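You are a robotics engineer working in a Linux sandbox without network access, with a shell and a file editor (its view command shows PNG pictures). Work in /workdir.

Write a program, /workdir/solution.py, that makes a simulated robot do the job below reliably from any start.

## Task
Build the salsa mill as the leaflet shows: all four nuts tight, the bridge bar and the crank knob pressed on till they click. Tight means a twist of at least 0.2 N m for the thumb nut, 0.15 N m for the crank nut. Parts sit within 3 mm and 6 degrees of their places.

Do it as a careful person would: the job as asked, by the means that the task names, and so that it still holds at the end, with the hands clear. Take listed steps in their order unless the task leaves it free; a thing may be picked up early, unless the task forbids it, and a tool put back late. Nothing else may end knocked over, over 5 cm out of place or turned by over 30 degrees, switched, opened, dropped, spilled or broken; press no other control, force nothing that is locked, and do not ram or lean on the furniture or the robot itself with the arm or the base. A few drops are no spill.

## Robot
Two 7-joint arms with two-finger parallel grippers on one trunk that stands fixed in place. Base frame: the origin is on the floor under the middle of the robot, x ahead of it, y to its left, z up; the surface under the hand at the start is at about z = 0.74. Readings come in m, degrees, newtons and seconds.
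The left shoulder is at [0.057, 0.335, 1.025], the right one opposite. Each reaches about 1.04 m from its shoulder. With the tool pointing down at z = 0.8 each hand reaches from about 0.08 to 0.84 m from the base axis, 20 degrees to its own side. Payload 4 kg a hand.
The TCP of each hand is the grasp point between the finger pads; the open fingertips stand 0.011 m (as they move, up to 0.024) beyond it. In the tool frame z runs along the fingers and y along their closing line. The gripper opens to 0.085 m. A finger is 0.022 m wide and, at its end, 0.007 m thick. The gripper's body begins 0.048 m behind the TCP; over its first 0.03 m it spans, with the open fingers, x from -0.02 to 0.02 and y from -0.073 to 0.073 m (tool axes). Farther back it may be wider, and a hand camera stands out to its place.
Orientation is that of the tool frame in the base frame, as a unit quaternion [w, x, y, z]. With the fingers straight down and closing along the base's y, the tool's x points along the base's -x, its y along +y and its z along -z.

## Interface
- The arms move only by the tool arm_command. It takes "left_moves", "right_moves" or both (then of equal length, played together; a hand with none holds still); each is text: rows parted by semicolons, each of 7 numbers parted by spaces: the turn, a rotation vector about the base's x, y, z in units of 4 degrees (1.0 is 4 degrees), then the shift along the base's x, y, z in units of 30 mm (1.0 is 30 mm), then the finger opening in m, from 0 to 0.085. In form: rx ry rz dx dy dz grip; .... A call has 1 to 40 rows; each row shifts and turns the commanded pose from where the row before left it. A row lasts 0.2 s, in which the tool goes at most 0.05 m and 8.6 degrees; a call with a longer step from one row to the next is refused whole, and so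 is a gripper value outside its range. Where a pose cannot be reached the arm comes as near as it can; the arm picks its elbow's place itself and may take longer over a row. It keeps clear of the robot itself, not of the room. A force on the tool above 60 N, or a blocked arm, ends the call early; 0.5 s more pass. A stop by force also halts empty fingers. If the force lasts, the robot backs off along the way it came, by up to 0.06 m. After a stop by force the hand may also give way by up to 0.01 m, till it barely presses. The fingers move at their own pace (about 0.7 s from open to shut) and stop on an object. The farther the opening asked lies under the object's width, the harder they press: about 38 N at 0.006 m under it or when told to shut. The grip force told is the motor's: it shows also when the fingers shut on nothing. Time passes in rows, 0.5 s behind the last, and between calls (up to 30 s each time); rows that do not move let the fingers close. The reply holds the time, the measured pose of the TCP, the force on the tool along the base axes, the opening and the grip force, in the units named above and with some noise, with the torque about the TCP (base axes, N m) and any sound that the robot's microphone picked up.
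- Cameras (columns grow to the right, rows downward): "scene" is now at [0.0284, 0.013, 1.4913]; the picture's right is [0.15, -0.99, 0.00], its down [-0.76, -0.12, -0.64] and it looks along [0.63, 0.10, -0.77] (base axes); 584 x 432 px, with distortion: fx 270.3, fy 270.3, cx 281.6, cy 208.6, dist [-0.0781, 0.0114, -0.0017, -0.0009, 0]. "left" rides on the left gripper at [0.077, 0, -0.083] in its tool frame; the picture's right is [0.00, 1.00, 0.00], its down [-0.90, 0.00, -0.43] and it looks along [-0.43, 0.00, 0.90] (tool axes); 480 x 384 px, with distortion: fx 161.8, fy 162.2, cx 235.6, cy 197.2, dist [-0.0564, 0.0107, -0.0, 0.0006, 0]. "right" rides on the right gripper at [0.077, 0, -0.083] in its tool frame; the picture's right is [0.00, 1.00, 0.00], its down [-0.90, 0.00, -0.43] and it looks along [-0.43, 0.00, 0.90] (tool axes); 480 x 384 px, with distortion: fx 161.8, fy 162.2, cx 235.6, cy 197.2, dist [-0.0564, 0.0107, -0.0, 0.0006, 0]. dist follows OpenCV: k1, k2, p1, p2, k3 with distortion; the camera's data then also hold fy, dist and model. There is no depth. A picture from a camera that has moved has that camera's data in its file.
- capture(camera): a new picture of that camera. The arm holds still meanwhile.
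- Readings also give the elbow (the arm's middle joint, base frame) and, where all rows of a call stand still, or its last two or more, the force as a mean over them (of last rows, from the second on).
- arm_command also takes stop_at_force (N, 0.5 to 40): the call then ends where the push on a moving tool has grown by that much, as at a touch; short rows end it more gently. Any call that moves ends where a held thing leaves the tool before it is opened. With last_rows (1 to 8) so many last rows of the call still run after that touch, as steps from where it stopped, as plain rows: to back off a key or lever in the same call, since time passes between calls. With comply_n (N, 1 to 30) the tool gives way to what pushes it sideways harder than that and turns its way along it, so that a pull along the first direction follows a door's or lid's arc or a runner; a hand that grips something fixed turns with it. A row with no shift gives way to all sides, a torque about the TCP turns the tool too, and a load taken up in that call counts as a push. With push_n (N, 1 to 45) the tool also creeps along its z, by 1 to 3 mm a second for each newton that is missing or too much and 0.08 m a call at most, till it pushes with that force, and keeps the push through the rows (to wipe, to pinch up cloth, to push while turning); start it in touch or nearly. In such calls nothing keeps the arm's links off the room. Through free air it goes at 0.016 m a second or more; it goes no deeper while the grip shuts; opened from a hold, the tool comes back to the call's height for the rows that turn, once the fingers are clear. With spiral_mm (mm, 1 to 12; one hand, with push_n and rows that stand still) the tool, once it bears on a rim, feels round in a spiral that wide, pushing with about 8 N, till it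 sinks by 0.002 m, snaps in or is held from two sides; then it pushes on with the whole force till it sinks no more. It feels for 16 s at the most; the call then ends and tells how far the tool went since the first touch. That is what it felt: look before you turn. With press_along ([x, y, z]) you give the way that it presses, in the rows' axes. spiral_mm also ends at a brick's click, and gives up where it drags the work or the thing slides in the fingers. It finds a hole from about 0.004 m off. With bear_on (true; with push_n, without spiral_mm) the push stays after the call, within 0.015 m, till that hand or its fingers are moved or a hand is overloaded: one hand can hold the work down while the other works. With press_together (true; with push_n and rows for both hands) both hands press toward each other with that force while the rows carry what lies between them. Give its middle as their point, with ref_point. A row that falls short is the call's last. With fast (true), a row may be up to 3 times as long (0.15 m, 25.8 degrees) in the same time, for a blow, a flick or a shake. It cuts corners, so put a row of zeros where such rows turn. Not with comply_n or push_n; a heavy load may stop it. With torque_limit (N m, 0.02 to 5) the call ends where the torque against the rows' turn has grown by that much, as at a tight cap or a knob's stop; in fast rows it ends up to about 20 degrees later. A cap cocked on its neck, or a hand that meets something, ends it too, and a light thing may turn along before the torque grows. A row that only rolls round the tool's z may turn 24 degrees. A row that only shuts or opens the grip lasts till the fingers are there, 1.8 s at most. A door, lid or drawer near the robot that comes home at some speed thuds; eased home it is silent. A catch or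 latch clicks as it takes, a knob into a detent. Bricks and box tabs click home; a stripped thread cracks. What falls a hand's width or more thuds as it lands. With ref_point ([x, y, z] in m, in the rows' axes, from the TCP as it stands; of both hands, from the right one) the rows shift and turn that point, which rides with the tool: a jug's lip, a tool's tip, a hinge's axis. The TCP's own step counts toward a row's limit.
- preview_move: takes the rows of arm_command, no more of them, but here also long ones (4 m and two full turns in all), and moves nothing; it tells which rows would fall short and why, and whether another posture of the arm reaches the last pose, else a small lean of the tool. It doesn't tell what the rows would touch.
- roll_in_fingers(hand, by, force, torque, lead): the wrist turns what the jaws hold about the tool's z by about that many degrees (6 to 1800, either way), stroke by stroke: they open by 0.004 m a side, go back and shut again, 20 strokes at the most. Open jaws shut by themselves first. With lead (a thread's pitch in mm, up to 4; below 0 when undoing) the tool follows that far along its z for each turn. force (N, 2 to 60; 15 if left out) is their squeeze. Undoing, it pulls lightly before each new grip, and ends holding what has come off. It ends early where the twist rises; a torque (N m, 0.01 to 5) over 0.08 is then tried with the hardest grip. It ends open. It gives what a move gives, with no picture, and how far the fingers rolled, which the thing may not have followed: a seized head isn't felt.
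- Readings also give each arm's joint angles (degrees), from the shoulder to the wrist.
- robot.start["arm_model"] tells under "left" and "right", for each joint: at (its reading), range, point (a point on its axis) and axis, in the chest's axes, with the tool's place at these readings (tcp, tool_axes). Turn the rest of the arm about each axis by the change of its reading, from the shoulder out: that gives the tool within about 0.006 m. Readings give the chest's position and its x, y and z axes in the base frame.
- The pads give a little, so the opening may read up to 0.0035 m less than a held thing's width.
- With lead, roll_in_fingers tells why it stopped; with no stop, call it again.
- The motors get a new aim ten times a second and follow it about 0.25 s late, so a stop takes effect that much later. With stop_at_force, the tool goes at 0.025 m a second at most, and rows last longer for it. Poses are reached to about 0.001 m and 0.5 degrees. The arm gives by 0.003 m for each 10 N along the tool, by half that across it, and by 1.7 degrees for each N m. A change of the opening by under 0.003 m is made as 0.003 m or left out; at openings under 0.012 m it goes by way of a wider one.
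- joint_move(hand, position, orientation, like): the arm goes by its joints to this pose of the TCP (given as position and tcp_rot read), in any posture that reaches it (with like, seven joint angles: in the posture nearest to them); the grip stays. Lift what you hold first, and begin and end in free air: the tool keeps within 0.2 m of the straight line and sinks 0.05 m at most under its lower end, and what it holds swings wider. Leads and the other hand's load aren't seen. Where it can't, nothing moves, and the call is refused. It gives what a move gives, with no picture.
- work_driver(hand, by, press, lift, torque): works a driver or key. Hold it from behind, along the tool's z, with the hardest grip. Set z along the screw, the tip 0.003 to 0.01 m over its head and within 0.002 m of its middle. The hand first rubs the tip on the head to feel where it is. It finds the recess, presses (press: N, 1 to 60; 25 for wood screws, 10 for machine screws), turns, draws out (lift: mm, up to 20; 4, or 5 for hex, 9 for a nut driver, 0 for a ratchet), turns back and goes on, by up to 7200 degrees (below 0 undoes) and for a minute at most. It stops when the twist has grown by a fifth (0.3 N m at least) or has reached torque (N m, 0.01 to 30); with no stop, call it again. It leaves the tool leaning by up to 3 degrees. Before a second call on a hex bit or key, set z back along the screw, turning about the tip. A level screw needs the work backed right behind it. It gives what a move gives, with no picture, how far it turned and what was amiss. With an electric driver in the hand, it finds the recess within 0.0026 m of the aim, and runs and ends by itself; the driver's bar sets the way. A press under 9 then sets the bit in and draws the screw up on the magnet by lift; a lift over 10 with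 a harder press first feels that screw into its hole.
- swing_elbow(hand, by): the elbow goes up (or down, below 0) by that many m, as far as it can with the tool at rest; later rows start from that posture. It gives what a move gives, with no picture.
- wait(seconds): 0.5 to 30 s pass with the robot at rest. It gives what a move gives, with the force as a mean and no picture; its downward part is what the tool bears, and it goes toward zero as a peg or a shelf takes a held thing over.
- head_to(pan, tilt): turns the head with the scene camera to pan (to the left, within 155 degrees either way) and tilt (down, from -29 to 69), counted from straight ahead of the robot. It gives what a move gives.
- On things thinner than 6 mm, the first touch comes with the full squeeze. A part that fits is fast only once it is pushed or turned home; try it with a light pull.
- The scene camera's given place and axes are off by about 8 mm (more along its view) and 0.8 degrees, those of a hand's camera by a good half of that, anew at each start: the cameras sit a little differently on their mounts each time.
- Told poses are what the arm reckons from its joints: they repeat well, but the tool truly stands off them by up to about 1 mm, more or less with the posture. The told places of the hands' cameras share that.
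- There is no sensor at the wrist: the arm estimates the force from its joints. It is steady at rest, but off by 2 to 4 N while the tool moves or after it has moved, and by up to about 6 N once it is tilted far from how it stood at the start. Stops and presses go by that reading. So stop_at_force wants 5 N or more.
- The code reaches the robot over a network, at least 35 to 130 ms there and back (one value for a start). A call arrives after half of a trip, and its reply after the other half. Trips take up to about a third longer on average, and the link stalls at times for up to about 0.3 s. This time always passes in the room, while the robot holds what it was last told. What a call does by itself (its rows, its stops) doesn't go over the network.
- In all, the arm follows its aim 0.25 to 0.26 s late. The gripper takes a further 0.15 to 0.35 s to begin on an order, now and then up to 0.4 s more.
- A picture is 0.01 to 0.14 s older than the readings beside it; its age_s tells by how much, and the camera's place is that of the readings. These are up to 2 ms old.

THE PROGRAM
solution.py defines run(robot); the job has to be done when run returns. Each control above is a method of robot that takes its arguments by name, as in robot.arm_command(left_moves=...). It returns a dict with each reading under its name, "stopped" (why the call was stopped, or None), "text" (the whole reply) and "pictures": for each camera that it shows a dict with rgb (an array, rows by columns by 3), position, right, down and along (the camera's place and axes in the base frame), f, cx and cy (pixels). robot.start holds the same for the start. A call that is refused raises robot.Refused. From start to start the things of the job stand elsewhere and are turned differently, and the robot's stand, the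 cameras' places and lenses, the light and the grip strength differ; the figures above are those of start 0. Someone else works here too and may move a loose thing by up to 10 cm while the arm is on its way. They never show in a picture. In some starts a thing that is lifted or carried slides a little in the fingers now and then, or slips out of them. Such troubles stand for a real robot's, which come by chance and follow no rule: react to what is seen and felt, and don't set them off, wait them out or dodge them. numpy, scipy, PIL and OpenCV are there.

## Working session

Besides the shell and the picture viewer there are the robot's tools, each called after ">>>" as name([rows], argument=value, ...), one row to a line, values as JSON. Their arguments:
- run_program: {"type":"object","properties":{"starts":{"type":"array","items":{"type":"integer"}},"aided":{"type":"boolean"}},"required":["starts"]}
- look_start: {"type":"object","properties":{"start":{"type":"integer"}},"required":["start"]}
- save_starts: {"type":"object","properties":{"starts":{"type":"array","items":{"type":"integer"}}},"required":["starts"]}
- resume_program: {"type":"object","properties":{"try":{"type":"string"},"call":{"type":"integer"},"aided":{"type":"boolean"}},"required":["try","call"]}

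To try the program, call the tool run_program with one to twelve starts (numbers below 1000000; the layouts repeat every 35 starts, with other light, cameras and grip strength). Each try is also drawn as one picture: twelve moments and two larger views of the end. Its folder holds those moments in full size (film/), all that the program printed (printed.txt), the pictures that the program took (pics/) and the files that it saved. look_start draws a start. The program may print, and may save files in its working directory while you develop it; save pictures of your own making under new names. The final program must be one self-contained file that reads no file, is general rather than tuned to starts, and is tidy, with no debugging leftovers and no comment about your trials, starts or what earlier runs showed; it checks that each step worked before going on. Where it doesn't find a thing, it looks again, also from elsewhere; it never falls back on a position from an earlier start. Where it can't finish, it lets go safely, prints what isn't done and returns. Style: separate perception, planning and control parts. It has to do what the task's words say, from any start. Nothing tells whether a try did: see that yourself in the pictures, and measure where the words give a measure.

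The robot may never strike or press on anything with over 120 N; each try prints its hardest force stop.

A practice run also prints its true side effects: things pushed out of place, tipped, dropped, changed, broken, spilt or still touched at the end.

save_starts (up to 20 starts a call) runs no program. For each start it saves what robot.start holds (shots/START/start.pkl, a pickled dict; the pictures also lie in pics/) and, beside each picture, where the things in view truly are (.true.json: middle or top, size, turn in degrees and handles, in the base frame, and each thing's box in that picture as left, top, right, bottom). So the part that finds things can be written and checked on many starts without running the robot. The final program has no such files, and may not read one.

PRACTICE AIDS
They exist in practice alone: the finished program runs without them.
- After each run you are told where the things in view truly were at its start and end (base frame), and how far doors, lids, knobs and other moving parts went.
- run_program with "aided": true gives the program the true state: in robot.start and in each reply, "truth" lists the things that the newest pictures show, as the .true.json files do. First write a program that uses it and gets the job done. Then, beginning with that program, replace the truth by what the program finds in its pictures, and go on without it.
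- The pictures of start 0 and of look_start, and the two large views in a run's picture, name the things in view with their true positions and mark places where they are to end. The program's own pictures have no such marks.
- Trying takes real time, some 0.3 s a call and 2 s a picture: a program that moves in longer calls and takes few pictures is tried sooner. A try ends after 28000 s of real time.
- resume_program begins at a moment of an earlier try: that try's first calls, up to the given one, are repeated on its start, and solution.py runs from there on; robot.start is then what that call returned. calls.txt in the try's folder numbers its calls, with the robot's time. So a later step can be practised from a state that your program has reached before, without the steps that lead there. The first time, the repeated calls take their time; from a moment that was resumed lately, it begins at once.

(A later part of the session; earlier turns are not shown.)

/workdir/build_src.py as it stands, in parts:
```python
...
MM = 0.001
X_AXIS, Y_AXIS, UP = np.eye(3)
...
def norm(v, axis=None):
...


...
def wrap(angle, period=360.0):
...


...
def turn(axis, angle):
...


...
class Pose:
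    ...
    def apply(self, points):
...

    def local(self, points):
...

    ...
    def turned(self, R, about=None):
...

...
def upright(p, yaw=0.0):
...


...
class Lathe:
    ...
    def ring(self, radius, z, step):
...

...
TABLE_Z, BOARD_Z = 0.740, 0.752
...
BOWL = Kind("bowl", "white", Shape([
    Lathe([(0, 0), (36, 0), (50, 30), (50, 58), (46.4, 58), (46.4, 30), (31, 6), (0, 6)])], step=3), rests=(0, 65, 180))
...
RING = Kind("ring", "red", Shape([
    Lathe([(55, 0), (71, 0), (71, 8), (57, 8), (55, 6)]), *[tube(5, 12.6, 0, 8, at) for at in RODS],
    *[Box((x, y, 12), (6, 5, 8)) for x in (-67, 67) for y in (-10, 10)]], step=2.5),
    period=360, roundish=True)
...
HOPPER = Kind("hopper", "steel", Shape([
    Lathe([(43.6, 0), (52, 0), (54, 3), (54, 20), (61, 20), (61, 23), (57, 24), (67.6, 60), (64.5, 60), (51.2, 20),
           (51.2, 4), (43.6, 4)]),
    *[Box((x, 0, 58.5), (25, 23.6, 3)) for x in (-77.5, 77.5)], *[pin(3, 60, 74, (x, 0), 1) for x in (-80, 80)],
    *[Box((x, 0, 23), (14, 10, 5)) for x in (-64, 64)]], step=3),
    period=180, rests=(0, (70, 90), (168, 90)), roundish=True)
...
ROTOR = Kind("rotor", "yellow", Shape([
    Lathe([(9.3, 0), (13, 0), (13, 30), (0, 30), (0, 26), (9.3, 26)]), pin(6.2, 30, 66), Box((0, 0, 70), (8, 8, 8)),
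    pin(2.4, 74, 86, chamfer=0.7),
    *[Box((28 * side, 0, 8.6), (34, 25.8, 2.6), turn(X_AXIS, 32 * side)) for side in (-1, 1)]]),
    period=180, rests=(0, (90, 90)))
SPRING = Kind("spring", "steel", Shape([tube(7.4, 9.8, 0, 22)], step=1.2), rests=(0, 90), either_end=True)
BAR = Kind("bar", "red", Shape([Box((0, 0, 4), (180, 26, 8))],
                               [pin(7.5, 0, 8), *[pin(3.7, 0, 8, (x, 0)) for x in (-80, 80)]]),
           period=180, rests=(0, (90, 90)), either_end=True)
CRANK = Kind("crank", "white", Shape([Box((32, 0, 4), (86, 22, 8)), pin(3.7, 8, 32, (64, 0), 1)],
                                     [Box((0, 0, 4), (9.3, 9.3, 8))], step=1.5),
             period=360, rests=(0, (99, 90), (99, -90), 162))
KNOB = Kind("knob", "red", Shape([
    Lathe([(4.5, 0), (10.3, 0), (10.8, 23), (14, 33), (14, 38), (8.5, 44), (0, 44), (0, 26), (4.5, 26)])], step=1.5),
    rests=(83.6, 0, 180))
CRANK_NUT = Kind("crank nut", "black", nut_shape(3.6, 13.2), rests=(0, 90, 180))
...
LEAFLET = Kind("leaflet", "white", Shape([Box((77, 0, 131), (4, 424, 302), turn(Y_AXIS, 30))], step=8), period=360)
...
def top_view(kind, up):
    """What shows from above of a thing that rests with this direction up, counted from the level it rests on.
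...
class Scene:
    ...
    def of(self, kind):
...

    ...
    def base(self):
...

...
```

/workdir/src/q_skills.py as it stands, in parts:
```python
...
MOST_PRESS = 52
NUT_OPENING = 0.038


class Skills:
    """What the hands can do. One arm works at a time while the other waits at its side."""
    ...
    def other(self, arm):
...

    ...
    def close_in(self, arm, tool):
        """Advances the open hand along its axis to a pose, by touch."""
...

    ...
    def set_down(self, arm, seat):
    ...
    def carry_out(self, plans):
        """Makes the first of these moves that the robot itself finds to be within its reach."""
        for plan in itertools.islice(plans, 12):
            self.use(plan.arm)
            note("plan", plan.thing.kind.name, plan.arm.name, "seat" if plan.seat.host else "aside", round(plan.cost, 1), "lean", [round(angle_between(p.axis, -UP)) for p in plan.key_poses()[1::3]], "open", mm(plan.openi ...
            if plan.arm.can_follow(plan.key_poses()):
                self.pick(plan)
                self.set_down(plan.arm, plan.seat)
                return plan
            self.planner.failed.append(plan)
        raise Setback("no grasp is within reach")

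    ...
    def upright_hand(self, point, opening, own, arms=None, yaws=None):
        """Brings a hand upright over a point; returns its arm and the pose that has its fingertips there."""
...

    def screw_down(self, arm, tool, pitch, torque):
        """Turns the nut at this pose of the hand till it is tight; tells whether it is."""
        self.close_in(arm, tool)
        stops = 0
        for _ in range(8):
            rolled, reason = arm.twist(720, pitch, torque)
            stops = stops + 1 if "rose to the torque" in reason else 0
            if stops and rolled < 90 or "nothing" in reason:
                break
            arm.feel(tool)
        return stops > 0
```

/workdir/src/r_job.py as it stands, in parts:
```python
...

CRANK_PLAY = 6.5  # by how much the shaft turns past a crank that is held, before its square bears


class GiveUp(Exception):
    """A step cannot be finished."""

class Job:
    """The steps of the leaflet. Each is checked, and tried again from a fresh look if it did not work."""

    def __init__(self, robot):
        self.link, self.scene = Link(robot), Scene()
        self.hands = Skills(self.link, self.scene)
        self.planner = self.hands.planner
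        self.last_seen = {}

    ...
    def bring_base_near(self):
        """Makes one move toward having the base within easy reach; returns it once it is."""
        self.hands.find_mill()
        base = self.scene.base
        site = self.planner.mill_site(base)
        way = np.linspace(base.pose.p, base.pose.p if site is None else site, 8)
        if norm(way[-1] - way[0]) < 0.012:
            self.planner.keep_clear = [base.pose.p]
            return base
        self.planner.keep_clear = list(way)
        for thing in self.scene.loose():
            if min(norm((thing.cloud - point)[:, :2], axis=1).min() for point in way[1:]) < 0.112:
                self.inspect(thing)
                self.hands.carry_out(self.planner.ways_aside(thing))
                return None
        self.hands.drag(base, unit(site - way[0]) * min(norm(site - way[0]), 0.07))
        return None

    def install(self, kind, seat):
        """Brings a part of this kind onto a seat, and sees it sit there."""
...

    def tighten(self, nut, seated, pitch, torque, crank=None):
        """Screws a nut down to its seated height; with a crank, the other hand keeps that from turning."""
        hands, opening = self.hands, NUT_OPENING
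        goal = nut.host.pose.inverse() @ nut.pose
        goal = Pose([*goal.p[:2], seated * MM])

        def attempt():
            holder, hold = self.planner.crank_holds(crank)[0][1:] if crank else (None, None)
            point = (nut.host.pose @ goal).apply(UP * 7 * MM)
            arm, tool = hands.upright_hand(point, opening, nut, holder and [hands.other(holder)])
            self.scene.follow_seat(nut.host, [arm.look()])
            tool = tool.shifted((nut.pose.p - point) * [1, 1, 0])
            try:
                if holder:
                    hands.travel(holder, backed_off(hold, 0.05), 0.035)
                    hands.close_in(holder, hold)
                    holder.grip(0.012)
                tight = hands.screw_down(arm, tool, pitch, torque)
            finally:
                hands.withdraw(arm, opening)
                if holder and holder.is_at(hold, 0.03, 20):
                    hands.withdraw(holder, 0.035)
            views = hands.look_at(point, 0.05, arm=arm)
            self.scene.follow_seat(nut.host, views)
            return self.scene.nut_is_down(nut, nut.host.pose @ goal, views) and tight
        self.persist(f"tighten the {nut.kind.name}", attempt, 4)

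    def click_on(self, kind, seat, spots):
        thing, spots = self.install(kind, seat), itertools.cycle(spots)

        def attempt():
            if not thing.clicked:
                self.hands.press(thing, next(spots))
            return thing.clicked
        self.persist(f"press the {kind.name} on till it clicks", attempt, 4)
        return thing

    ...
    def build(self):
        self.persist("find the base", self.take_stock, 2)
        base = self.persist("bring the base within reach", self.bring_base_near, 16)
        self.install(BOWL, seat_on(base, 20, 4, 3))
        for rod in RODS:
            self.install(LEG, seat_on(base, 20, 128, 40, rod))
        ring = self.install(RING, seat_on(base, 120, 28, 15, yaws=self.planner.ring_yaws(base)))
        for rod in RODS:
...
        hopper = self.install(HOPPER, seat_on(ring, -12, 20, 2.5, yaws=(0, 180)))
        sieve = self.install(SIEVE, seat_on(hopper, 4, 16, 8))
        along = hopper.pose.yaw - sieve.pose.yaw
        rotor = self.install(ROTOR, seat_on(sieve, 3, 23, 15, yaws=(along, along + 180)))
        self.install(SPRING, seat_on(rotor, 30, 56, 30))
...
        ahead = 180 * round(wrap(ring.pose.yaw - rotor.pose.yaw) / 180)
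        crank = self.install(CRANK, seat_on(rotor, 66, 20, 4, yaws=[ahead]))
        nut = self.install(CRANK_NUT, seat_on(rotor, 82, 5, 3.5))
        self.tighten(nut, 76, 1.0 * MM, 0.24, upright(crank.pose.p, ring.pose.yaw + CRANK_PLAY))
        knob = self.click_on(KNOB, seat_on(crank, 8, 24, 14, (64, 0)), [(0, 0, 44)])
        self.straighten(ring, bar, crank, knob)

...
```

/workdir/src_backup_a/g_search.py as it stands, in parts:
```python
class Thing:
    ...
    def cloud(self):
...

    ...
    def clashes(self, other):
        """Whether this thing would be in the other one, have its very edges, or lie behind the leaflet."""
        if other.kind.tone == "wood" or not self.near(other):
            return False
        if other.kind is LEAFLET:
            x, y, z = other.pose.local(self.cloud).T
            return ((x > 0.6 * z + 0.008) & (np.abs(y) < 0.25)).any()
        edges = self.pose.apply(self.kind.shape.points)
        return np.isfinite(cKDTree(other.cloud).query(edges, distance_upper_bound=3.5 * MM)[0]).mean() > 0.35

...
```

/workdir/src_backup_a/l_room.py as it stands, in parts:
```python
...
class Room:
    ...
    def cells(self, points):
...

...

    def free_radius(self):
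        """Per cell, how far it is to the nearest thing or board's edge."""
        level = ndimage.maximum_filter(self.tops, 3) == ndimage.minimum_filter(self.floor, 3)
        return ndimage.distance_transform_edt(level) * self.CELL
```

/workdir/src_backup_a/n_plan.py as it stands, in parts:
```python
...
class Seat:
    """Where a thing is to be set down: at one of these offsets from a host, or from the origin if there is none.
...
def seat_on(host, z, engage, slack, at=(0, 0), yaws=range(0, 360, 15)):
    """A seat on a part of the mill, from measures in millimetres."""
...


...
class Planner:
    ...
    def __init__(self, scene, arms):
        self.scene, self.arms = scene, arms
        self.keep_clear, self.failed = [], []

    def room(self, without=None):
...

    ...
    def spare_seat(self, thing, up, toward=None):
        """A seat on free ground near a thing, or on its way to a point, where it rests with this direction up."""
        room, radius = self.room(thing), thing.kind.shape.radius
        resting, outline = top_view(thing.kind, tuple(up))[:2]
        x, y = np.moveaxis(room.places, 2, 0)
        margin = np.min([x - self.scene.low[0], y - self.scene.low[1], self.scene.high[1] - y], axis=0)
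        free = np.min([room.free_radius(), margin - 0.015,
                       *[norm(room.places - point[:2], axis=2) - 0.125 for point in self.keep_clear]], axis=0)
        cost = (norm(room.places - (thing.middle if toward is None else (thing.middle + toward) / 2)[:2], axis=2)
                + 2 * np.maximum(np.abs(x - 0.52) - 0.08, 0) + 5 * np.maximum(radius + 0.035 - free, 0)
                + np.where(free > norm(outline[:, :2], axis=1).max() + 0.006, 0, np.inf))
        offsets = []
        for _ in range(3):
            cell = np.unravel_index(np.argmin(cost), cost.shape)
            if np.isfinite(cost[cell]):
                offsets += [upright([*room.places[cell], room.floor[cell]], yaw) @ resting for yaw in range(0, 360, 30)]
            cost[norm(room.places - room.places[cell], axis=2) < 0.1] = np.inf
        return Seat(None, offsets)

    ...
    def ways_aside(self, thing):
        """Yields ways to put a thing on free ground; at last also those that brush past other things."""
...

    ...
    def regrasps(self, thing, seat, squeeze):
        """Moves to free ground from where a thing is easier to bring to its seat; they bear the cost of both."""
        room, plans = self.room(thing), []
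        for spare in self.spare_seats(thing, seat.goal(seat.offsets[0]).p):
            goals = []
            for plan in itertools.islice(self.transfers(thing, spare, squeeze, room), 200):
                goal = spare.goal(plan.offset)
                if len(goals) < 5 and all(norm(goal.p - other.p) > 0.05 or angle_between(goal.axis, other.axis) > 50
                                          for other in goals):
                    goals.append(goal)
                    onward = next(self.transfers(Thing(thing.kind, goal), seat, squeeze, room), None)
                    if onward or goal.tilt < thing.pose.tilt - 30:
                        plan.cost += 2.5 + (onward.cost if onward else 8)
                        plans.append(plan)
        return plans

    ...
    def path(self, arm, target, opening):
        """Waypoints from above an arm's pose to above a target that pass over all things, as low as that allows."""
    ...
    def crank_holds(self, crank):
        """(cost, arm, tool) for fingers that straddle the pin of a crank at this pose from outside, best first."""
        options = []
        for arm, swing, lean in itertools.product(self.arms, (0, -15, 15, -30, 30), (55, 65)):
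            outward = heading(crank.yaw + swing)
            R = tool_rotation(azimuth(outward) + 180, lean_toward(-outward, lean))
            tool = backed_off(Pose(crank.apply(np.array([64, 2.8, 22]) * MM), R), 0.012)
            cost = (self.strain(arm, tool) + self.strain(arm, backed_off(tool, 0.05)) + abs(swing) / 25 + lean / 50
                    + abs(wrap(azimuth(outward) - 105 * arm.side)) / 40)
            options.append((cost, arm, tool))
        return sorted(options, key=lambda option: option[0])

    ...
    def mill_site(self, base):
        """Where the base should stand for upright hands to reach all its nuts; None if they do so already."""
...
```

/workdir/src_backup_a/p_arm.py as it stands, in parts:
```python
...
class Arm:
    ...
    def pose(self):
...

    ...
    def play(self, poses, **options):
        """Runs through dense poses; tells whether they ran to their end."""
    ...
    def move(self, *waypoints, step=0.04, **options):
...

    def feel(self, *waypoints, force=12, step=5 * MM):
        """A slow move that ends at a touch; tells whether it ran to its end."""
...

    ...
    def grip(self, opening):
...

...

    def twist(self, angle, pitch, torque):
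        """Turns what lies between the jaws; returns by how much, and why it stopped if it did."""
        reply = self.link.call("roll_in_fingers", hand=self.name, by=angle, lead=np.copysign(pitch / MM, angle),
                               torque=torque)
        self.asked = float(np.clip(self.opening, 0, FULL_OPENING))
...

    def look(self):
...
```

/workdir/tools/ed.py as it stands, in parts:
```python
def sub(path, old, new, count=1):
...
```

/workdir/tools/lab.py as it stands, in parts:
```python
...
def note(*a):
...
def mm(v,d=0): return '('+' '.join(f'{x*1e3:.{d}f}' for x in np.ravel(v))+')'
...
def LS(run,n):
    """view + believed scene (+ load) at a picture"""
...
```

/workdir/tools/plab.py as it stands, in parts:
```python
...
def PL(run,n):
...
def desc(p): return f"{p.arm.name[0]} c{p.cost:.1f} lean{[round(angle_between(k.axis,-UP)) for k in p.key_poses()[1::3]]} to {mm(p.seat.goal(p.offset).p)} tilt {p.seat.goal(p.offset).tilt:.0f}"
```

View /workdir/view/m.png

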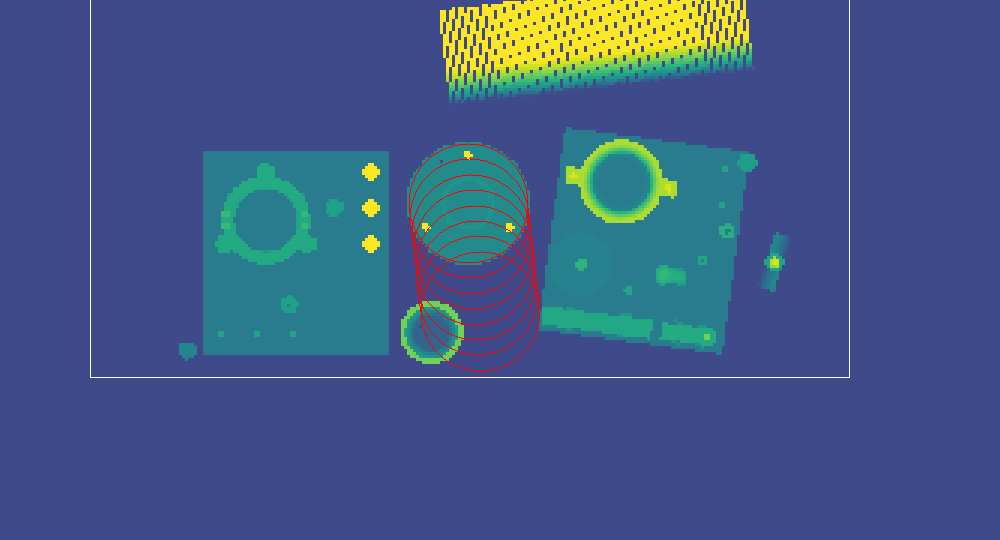

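```bash
cd /workdir; export OMP_NUM_THREADS=1; python3 - <<'E'
import sys; sys.path.insert(0,'tools')
from ed import sub
sub('n_plan.py','''        cost = (norm(room.places - (thing.middle if toward is None else (thing.middle + toward) / 2)[:2], axis=2)
                + 2 * np.maximum(np.abs(x - 0.52) - 0.08, 0) + 5 * np.maximum(radius + 0.035 - free, 0)
                + np.where(free > norm(outline[:, :2], axis=1).max() + 0.006, 0, np.inf))
        offsets = []
        for _ in range(3):
            cell = np.unravel_index(np.argmin(cost), cost.shape)
            if np.isfinite(cost[cell]):
                offsets += [upright([*room.places[cell], room.floor[cell]], yaw) @ resting for yaw in range(0, 360, 30)]
            cost[''','''        fits = {yaw: room.fits(upright((0, 0, 0), yaw).apply(outline), free > 0.006) for yaw in range(0, 360, 30)}
        cost = (norm(room.places - (thing.middle if toward is None else (thing.middle + toward) / 2)[:2], axis=2)
                + 2 * np.maximum(np.abs(x - 0.52) - 0.08, 0) + 5 * np.maximum(radius + 0.035 - free, 0)
                + np.where(np.any(list(fits.values()), axis=0), 0, np.inf) + 20 * np.maximum(x - 0.72, 0))
        offsets = []
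        for _ in range(3):
            cell = np.unravel_index(np.argmin(cost), cost.shape)
            offsets += [upright([*room.places[cell], room.floor[cell]], yaw) @ resting for yaw in fits if fits[yaw][cell]]
            cost[''')
sub('n_plan.py','''        resting, outline = top_view(thing.kind, tuple(up))[:2]
''','''        resting = top_view(thing.kind, tuple(up))[0]
        outline = resting.apply(thing.kind.shape.cloud)
''')
sub('l_room.py','''    def free_radius(self):''','''    def fits(self, points, free):
        """Per cell, whether the footprint of points given from that cell lies all on free cells."""
        steps = np.round(points[:, :2] / self.CELL).astype(np.int32)
        half = np.abs(steps).max()
        footprint = cv2.fillConvexPoly(np.zeros((2 * half + 1,) * 2, np.uint8), cv2.convexHull(half + steps[:, ::-1]), 1)
        return cv2.erode(free.astype(np.uint8), footprint) > 0

    def free_radius(self):''')
sub('n_plan.py','''                        plan.cost += 2.5 + (onward.cost if onward else 8)
''','''                        plan.seat = Seat(None, [plan.offset])
                        plan.cost += 2.5 + 1.5 * self.put_aside.count(thing) + (onward.cost if onward else 8)
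''')
sub('n_plan.py','self.keep_clear, self.failed = [], []','self.keep_clear, self.failed, self.put_aside = [], [], []')
sub('q_skills.py','''                self.set_down(plan.arm, plan.seat)
                return plan
''','''                self.set_down(plan.arm, plan.seat)
                self.planner.put_aside += [] if plan.seat.host else [plan.thing]
                return
''')
sub('r_job.py','''            if min(norm((thing.cloud - point)[:, :2], axis=1).min() for point in way[1:]) < 0.112:
''','''            gap = min(norm((thing.cloud - point)[:, :2], axis=1).min() for point in way[1:])
            on_table = thing.cloud[:, 2].min() < BOARD_Z - 5 * MM
            if gap < (0.112 if on_table else 0.102) and any(self.planner.ways_aside(thing)):
''')
sub('g_search.py','''            x, y, z = other.pose.local(self.cloud).T
            return ((x > 0.6 * z + 0.008) & (np.abs(y) < 0.25)).any()
''','''            x, y, z = other.pose.local(self.cloud).T
            depth = (x - 0.58 * z)[np.abs(y) < 0.25]
            return len(depth) > 0 and (depth.max() > 0.008 or depth.mean() > -0.008)
''')
# crank
sub('n_plan.py','np.array([64, 2.8, 22])','np.array([64, 0, 22])')
sub('p_arm.py','''    def twist(self''','''    def roll_bearing(self, angle, force, **options):
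        """Turns the hand about the upright through its TCP while it bears down."""
        start = self.pose
        poses = [start.turned(turn(UP, angle * share)) for share in np.r_[np.zeros(4), np.linspace(0, 1, 13)]]
        self.play(poses, push_n=force, **options)

    def twist(self''')
sub('q_skills.py','''    def screw_down(self, arm, tool, pitch, torque):
        """Turns the nut at this pose of the hand till it is tight; tells whether it is."""
        self.close_in(arm, tool)
''','''    def reseat_crank(self, arm, holder, angle):
        """Slackens the crank nut, turns the crank on its square and runs the nut back down.

        The hand bears on the nut all the while, so that friction keeps the shaft from turning along.
        """
        arm.grip(0)
        arm.roll_bearing(60, 20, bear_on=True)
        holder.move(holder.pose.turned(turn(UP, angle + HOLDER_SLACK), arm.pose.p))
        arm.roll_bearing(-85, 20, torque_limit=0.12)
        arm.grip(NUT_OPENING)

    def screw_down(self, arm, tool, pitch, torque):
        """Turns the nut at this pose of the hand till it is tight; tells whether it is."""
''')
sub('q_skills.py','''NUT_OPENING = 0.038
''','''NUT_OPENING = 0.038
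HOLDER_SLACK = 3  # by how much the crank swings between the fingers that straddle its pin
''')
sub('r_job.py','''CRANK_PLAY = 6.5  # by how much the shaft turns past a crank that is held, before its square bears


''','')
sub('r_job.py','''    def tighten(self, nut, seated, pitch, torque, crank=None):
        """Screws a nut down to its seated height; with a crank, the other hand keeps that from turning."""
''','''    def tighten(self, nut, seated, pitch, torque, crank=None, reseat=False):
        """Screws a nut down to its seated height; with a crank, the other hand keeps that from turning."""
''')
sub('r_job.py','self.planner.crank_holds(crank)[0][1:]','self.planner.crank_holds(crank.pose)[0][1:]')
sub('r_job.py','''                    holder.grip(0.012)
''','''                    holder.grip(0.01)
                hands.close_in(arm, tool)
                if reseat:
                    hands.reseat_crank(arm, holder, -skew)
                    arm.feel(tool)
''')
sub('r_job.py','''            arm, tool = hands.upright_hand(point, opening, nut, holder and [hands.other(holder)])
''','''            skew = crank and crank_skew(crank)
            arm, tool = hands.upright_hand(point, opening, nut, holder and [hands.other(holder)])
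''')
sub('r_job.py','''    def click_on(''','''    def fasten_crank(self, crank, nut):
        """Tightens the crank nut; does it anew while that has left the crank askew on the shaft's square."""
        for round_ in range(4):
            self.tighten(nut, 76, 1.0 * MM, 0.26, crank, reseat=round_ > 0)
            note("X skew", round(crank_skew(crank), 1))  #DEV
            if abs(crank_skew(crank)) < 3.5:
                break

    def click_on(''')
sub('r_job.py','''        nut = self.install(CRANK_NUT, seat_on(rotor, 82, 5, 3.5))
        self.tighten(nut, 76, 1.0 * MM, 0.24, upright(crank.pose.p, ring.pose.yaw + CRANK_PLAY))
''','''        self.fasten_crank(crank, self.install(CRANK_NUT, seat_on(rotor, 82, 5, 3.5)))
''')
sub('r_job.py','''class Job:''','''def crank_skew(crank):
    """By how much the crank is turned against the square of its shaft."""
    return wrap(crank.pose.yaw - crank.host.pose.yaw, 90)


class Job:''')
E
cat > tools/x_crank.py <<'E'

def _truth(self, arm=None):
    if arm: arm.look()
    T = {t['name']: t for t in self.link.truth}
    try:
        r = T['carrier ring']['yaw']; c = wrap(T['crank arm']['yaw'] - r); ro = wrap(T['paddle rotor']['yaw'] - r, 180)
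        return f"c{c:.0f} r{ro:.0f} rel{c - ro:.0f} n{wrap(T['crank nut']['yaw'] - r - ro):.0f} f{T['crank arm']['foot_top_z'][0]*1e3-900:.0f}"
    except KeyError as e:
        return f'? {e}'
_rc = Skills.reseat_crank
_spoil = []
def _rc2(self, arm, holder, angle):
    if _spoil:
        _spoil.pop(); arm.twist(-300, MM, 0.7); arm.grip(NUT_OPENING); return
    before = _truth(self, arm); _rc(self, arm, holder, angle)
    note('X reseat', round(angle, 1), before, '->', _truth(self, arm))
Skills.reseat_crank = _rc2
_tg = Job.tighten
def _tg2(self, nut, *a, **k):
    _tg(self, nut, *a, **k)
    if nut.kind is CRANK_NUT: note('X true', _truth(self))
Job.tighten = _tg2
_fc = Job.fasten_crank
def _fc2(self, crank, nut):
    _fc(self, crank, nut)
    for i in range(2):
        _spoil.append(1); self.tighten(nut, 76, MM, 0.26, crank, True); note('X spoilt skew', round(crank_skew(crank), 1))
        for j in range(3):
            if abs(crank_skew(crank)) < 3.5: break
            self.tighten(nut, 76, MM, 0.26, crank, True); note('X skew', round(crank_skew(crank), 1))
Job.fasten_crank = _fc2
E
cat > /tmp/d1.py <<'E'
import sys; sys.path.insert(0,'/workdir/tools')
from plab import *
import time
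S,P=PL('020_start12',74); site=P.mill_site(S.base)
way=np.linspace(S.base.pose.p,site,8); P.keep_clear=list(way)
for k in (BAR,BOWL,RING,HOPPER,CRANK,KNOB,ROTOR):
    t=S.of(k)[0]; t0=time.time(); p=next(P.ways_aside(t),None); print(k.name,mm(t.middle),p and desc(p),round(time.time()-t0,1))
v,S,L=LS('020_start12',66); lf=S.of(LEAFLET)[0]
print([(t.kind.name,mm(t.middle),t.clashes(lf)) for t in S.things if t.kind is SPRING])
E
python3 /tmp/d1.py; for s in 1 3 5 6; do W=700 python3 tools/sm.py 020 $s | sed -E 's/[0-9]+:X [^|]*\|[^|]*\|//g'; done; for s in 6 1 3 5; do grep -E '^== .*crank yaw' runs/020_start$s/trace.txt | cut -d' ' -f4- | tr '\n' ';'; echo; done
```

```text
bar (529 -111 767) r c3.9 lean[0, 0] to (602 -473 740) tilt 0 1.9
bowl (512 164 768) l c0.3 lean[0, 0] to (572 633 740) tilt 0 1.8
ring (711 440 772) None 12.0
hopper (763 -152 789) r c0.5 lean[17, 17] to (718 -208 752) tilt 0 1.0
crank (509 -264 781) r c3.2 lean[0, 0] to (534 -365 740) tilt 0 2.1
knob (607 -235 765) r c2.9 lean[39, 45] to (598 -228 752) tilt 0 2.8
rotor (630 -408 783) r c0.2 lean[0, 0] to (598 -428 740) tilt 0 0.6
[('spring', '(681 -328 764)', False)]
020_start1 67:drag | 355:thumb nut spiral (-0.6 0.6 -2.7) | 613:bar spiral (0.8 -4.3 -0.4) | 636:[snap] |       834:X 0.24 loose c-6 rel-5 n-158 f17 >10 c14 rel5 n-158 f17

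020_start3 67:drag | 419:nut 0.65 (0.4 0.3 1.7) | 559:spring spiral (-2.6 2.7 -3.4) | 598:bar spiral (0.9 0.3 0.1) | 628:[snap] | 655:crank spiral (-0.5 -3.5 -3.0) |       8

020_start5 73:spring l aside c0.2 l0/0 | 103:drag | 514:hand sieve 0.87 6 (-0 1 5) [ 1 3 -0] | 540:rotor r seat c6.0 l45/45 | 541:short | 541:rotor r aside c7.1 l30/60 | 662:bar spiral (-2.0 -1.6 0.0) | 690:[snap] | 718:crank spiral (1.0 0.2 -3.6) |     857:X 0.18 loose c-8 rel-5 n-150 f17 >-12 c-8 rel-5 n-148 f17 >8 c10 rel2 n-147 f16 | tight c6 rel8 n-23 f

020_start6 75:sieve r aside c0.4 l0/0 | 112:spring l aside c0.3 l0/0 | 143:drag | 683:[snap] | 809:knob spiral (-0.9 -1.5 1.1) | 828:[snap] | 835:crank yaw -4.8 stray (1.3 1.8 0.0) | 852:crank yaw -4.7 stray (0.4 -0.1 0.0) | 866:crank yaw -1.5 stray (0.6 -0.2 0.0)

crank yaw -4.8 stray (1.3 1.8 0.0);crank yaw -4.7 stray (0.4 -0.1 0.0);crank yaw -1.5 stray (0.6 -0.2 0.0);
crank yaw -8.6 stray (0.9 -0.9 0.0);crank yaw -1.8 stray (1.0 -0.9 0.0);
crank yaw 2.4 stray (1.8 0.6 0.0);crank yaw 3.0 stray (0.3 1.2 0.0);crank yaw 1.8 stray (0.3 0.8 0.0);
crank yaw -8.1 stray (1.2 2.3 0.0);crank yaw -7.2 stray (0.2 0.1 0.0);crank yaw -1.9 stray (0.2 0.0 0.0);
```

```bash
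cd /workdir; ls; wc -l src/*.py; cat tools/mk.sh; cat tools/x_crank.py; ls runs | tail -20
```

```text
__pycache__
build_src.py
exp.py
pics
runs
shots
solution.py
src
src_backup_a
start0
tools
view
   131 src/a_geometry.py
   195 src/b_shapes.py
   114 src/c_models.py
   178 src/d_view.py
    60 src/e_calibrate.py
   152 src/f_layers.py
   179 src/g_search.py
   240 src/h_scene.py
    81 src/k_reach.py
    85 src/l_room.py
    84 src/m_grasps.py
   340 src/n_plan.py
   155 src/p_arm.py
   291 src/q_skills.py
   231 src/r_job.py
  2516 total
#!/bin/bash
# mk.sh          -> final build;   mk.sh dev [extras] -> with tracing
cd /workdir
if [ "$1" == dev ]; then shift; cat src/*.py tools/devx.py "$@" > solution.py; else cat src/*.py | grep -v '#DEV$' > solution.py; fi
python3 -m py_compile solution.py && echo built

def _truth(self, arm=None):
    if arm: arm.look()
    T = {t['name']: t for t in self.link.truth}
    try:
        r = T['carrier ring']['yaw']; c = wrap(T['crank arm']['yaw'] - r); ro = wrap(T['paddle rotor']['yaw'] - r, 180)
        return f"c{c:.0f} r{ro:.0f} rel{c - ro:.0f} n{wrap(T['crank nut']['yaw'] - r - ro):.0f} f{T['crank arm']['foot_top_z'][0]*1e3-900:.0f}"
    except KeyError as e:
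        return f'? {e}'
_rc = Skills.reseat_crank
_spoil = []
def _rc2(self, arm, holder, angle):
    if _spoil:
        _spoil.pop(); arm.twist(-300, MM, 0.7); arm.grip(NUT_OPENING); return
    before = _truth(self, arm); _rc(self, arm, holder, angle)
    note('X reseat', round(angle, 1), before, '->', _truth(self, arm))
Skills.reseat_crank = _rc2
_tg = Job.tighten
def _tg2(self, nut, *a, **k):
    _tg(self, nut, *a, **k)
    if nut.kind is CRANK_NUT: note('X true', _truth(self))
Job.tighten = _tg2
_fc = Job.fasten_crank
def _fc2(self, crank, nut):
    _fc(self, crank, nut)
    for i in range(2):
        _spoil.append(1); self.tighten(nut, 76, MM, 0.26, crank, True); note('X spoilt skew', round(crank_skew(crank), 1))
        for j in range(3):
            if abs(crank_skew(crank)) < 3.5: break
            self.tighten(nut, 76, MM, 0.26, crank, True); note('X skew', round(crank_skew(crank), 1))
Job.fasten_crank = _fc2
018_start15
018_start16
018_start17
018_start2
018_start4
018_start8
019_start0
019_start12
019_start15
019_start18
019_start19
019_start6
019_start7
019_start9
020_start1
020_start12
020_start18
020_start3
020_start5
020_start6
```

```bash
cd /workdir; cat src/r_job.py
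```

```text
# ======================================================================================
# The job
# ======================================================================================

class GiveUp(Exception):
    """A step cannot be finished."""


def crank_skew(crank):
    """By how much the crank is turned against the square of its shaft."""
    return wrap(crank.pose.yaw - crank.host.pose.yaw, 90)


class Job:
    """The steps of the leaflet. Each is checked, and tried again from a fresh look if it did not work."""

    def __init__(self, robot):
        self.link, self.scene = Link(robot), Scene()
        self.hands = Skills(self.link, self.scene)
        self.planner = self.hands.planner
        self.last_seen = {}

    def persist(self, what, attempt, tries=10):
        """Repeats an attempt till it returns something."""
        for _ in range(tries):
            try:
                self.hands.empty_hands()
                result = attempt()
                if result:
                    return result
            except Setback as setback:
                if str(setback) != getattr(self, "said", None):  #DEV
                    self.said = str(setback)  #DEV
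                    print(f"{what}: {setback}.")  #DEV
                note("SETBACK", setback)  #DEV
                if isinstance(setback, Dropped):
                    self.lose(setback.thing)
        raise GiveUp(what)

    # ---- knowing where things are ----

    def take_stock(self):
        views = []
        for arm in self.hands.arms:
            own = self.hands.survey(arm)
            arm.camera.mount, doubt = calibrate_mount(own)
            arm.camera.grey = table_grey(own)
            note("mount", arm.name, mm(doubt, 2), len(own))  #DEV
            views += own
        self.scene.take_stock(views)
        return self.scene.of(BASE)

    def lose(self, thing):
        self.scene.things.remove(thing)
        self.last_seen[thing.kind] = thing.middle

    def hunt(self, kind):
        """Looks for a missing part: where it was last seen, round the mill, and then all over the table."""
        places = [self.last_seen.pop(kind)] if kind in self.last_seen else []
        for place in places:
            place = np.r_[place[:2], BOARD_Z + 0.02]
            search = self.scene.search_near(self.hands.look_at(place, 0.17, 3), place, 0.19)
            found = search.find(kind, highest=self.scene.top_near(place))
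            if found:
                break
        else:
            views = [view for arm in self.hands.arms for view in self.hands.survey(arm)]
            found = Search(views, self.scene.low, self.scene.high, self.scene.things, self.scene.ruled_out).find(kind)
        if not found:
            raise Setback(f"no {kind.name} is to be seen")
        self.scene.things += found

    def inspect(self, thing, seat=None):
        """Takes a close look at a loose thing, and at the mill if that is near; loses it if it is gone."""
        views = self.hands.look_at(thing.middle, 0.05 + 0.35 * thing.kind.shape.radius)
        if seat and seat.is_near(thing):
            if not self.scene.follow_seat(seat.host, views):
                self.hands.find_mill()
                raise Setback("the mill has moved")
            if self.scene.sits_at(thing, seat.nearest_goal(thing), views):
                return
        if not self.scene.confirm(thing, views):
            self.lose(thing)
            raise Setback(f"the {thing.kind.name} is not where it was")
        self.scene.refresh_neighbours(thing, views)

    # ---- steps ----

    def bring_base_near(self):
        """Makes one move toward having the base within easy reach; returns it once it is."""
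        self.hands.find_mill()
        base = self.scene.base
        site = self.planner.mill_site(base)
        way = np.linspace(base.pose.p, base.pose.p if site is None else site, 8)
        if norm(way[-1] - way[0]) < 0.012:
            self.planner.keep_clear = [base.pose.p]
            return base
        self.planner.keep_clear = list(way)
        for thing in self.scene.loose():
            gap = min(norm((thing.cloud - point)[:, :2], axis=1).min() for point in way[1:])
            on_table = thing.cloud[:, 2].min() < BOARD_Z - 5 * MM
            if gap < (0.112 if on_table else 0.102) and any(self.planner.ways_aside(thing)):
                self.inspect(thing)
                self.hands.carry_out(self.planner.ways_aside(thing))
                return None
        self.hands.drag(base, unit(site - way[0]) * min(norm(site - way[0]), 0.07))
        return None

    def install(self, kind, seat):
        """Brings a part of this kind onto a seat, and sees it sit there."""
        def attempt():
            if not self.scene.loose(kind):
                self.hunt(kind)
            thing = min(self.scene.loose(kind), key=lambda thing: norm(thing.pose.p - seat.nearest_goal(thing).p))
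            self.inspect(thing, seat)
            goal = seat.nearest_goal(thing)
            note("inspected", kind.name, mm(thing.pose.p), "off", mm(thing.pose.p - goal.p, 1), round(thing.pose.tilt, 1), round(misplacement(thing, goal), 2))  #DEV
            if misplacement(thing, goal) <= 1:
                self.scene.build_in(thing, seat.host, goal)
                return thing
            self.hands.carry_out(self.planner.next_moves(thing, seat))
            return None
        return self.persist(f"put the {kind.name} in its place", attempt, 12)

    def tighten(self, nut, seated, pitch, torque, crank=None, reseat=False):
        """Screws a nut down to its seated height; with a crank, the other hand keeps that from turning."""
        hands, opening = self.hands, NUT_OPENING
        goal = nut.host.pose.inverse() @ nut.pose
        goal = Pose([*goal.p[:2], seated * MM])

        def attempt():
            holder, hold = self.planner.crank_holds(crank.pose)[0][1:] if crank else (None, None)
            point = (nut.host.pose @ goal).apply(UP * 7 * MM)
            skew = crank and crank_skew(crank)
            arm, tool = hands.upright_hand(point, opening, nut, holder and [hands.other(holder)])
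            self.scene.follow_seat(nut.host, [arm.look()])
            tool = tool.shifted((nut.pose.p - point) * [1, 1, 0])
            try:
                if holder:
                    hands.travel(holder, backed_off(hold, 0.05), 0.035)
                    hands.close_in(holder, hold)
                    holder.grip(0.01)
                hands.close_in(arm, tool)
                if reseat:
                    hands.reseat_crank(arm, holder, -skew)
                    arm.feel(tool)
                tight = hands.screw_down(arm, tool, pitch, torque)
            finally:
                hands.withdraw(arm, opening)
                if holder and holder.is_at(hold, 0.03, 20):
                    hands.withdraw(holder, 0.035)
            views = hands.look_at(point, 0.05, arm=arm)
            self.scene.follow_seat(nut.host, views)
            return self.scene.nut_is_down(nut, nut.host.pose @ goal, views) and tight
        self.persist(f"tighten the {nut.kind.name}", attempt, 4)

    def fasten_crank(self, crank, nut):
        """Tightens the crank nut; does it anew while that has left the crank askew on the shaft's square."""
        for round_ in range(4):
            self.tighten(nut, 76, 1.0 * MM, 0.26, crank, reseat=round_ > 0)
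            note("X skew", round(crank_skew(crank), 1))  #DEV
            if abs(crank_skew(crank)) < 3.5:
                break

    def click_on(self, kind, seat, spots):
        thing, spots = self.install(kind, seat), itertools.cycle(spots)

        def attempt():
            if not thing.clicked:
                self.hands.press(thing, next(spots))
            return thing.clicked
        self.persist(f"press the {kind.name} on till it clicks", attempt, 4)
        return thing

    def straighten(self, ring, bar, crank, knob):
        """Takes up the play: sets the hopper in the middle and the crank along the ring, as on the leaflet."""
        leeway = (1 + 0.15 * i for i in itertools.count())

        def attempt():
            stray, slack = self.scene.stray(bar.host, self.hands.look_over(crank)), next(leeway)
            note("crank yaw", round(wrap(crank.pose.yaw - ring.pose.yaw), 1), "stray", mm(stray, 1))  #DEV
            if norm(stray) > 1.4 * MM * slack:
                self.hands.draw(bar, crank, -stray)
            elif abs(wrap(crank.pose.yaw - ring.pose.yaw)) > 2 * slack:
                self.hands.swing_crank(crank, knob, ring.pose.yaw)
            else:
                return True
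            return False
        self.persist("set the hopper and the crank straight", attempt, 8)

    def build(self):
        self.persist("find the base", self.take_stock, 2)
        base = self.persist("bring the base within reach", self.bring_base_near, 16)
        self.install(BOWL, seat_on(base, 20, 4, 3))
        for rod in RODS:
            self.install(LEG, seat_on(base, 20, 128, 40, rod))
        ring = self.install(RING, seat_on(base, 120, 28, 15, yaws=self.planner.ring_yaws(base)))
        for rod in RODS:
            self.tighten(self.install(THUMB_NUT, seat_on(base, 135.5, 12.5, 8, rod)), 128, 1.25 * MM, 0.35)
        hopper = self.install(HOPPER, seat_on(ring, -12, 20, 2.5, yaws=(0, 180)))
        sieve = self.install(SIEVE, seat_on(hopper, 4, 16, 8))
        along = hopper.pose.yaw - sieve.pose.yaw
        rotor = self.install(ROTOR, seat_on(sieve, 3, 23, 15, yaws=(along, along + 180)))
        self.install(SPRING, seat_on(rotor, 30, 56, 30))
        bar = self.click_on(BAR, seat_on(hopper, 60, 33, 3, yaws=(0, 180)), [(30, 0, 8), (-30, 0, 8)])
        ahead = 180 * round(wrap(ring.pose.yaw - rotor.pose.yaw) / 180)
        crank = self.install(CRANK, seat_on(rotor, 66, 20, 4, yaws=[ahead]))
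        self.fasten_crank(crank, self.install(CRANK_NUT, seat_on(rotor, 82, 5, 3.5)))
        knob = self.click_on(KNOB, seat_on(crank, 8, 24, 14, (64, 0)), [(0, 0, 44)])
        self.straighten(ring, bar, crank, knob)

    def clear_away(self):
        """Puts down what the hands hold and takes them well clear of the work."""
        for step in (self.hands.empty_hands, *(functools.partial(self.hands.park, arm) for arm in self.hands.arms)):
            try:
                step()
            except Setback as setback:
                print(f"While clearing away: {setback}.")


def run(robot):
    job = Job(robot)
    try:
        job.build()
        print("The salsa mill is built.")
    except GiveUp as step:
        print(f"Not done: could not {step}; the leaflet's later steps are left undone.")
    finally:
        job.clear_away()
```

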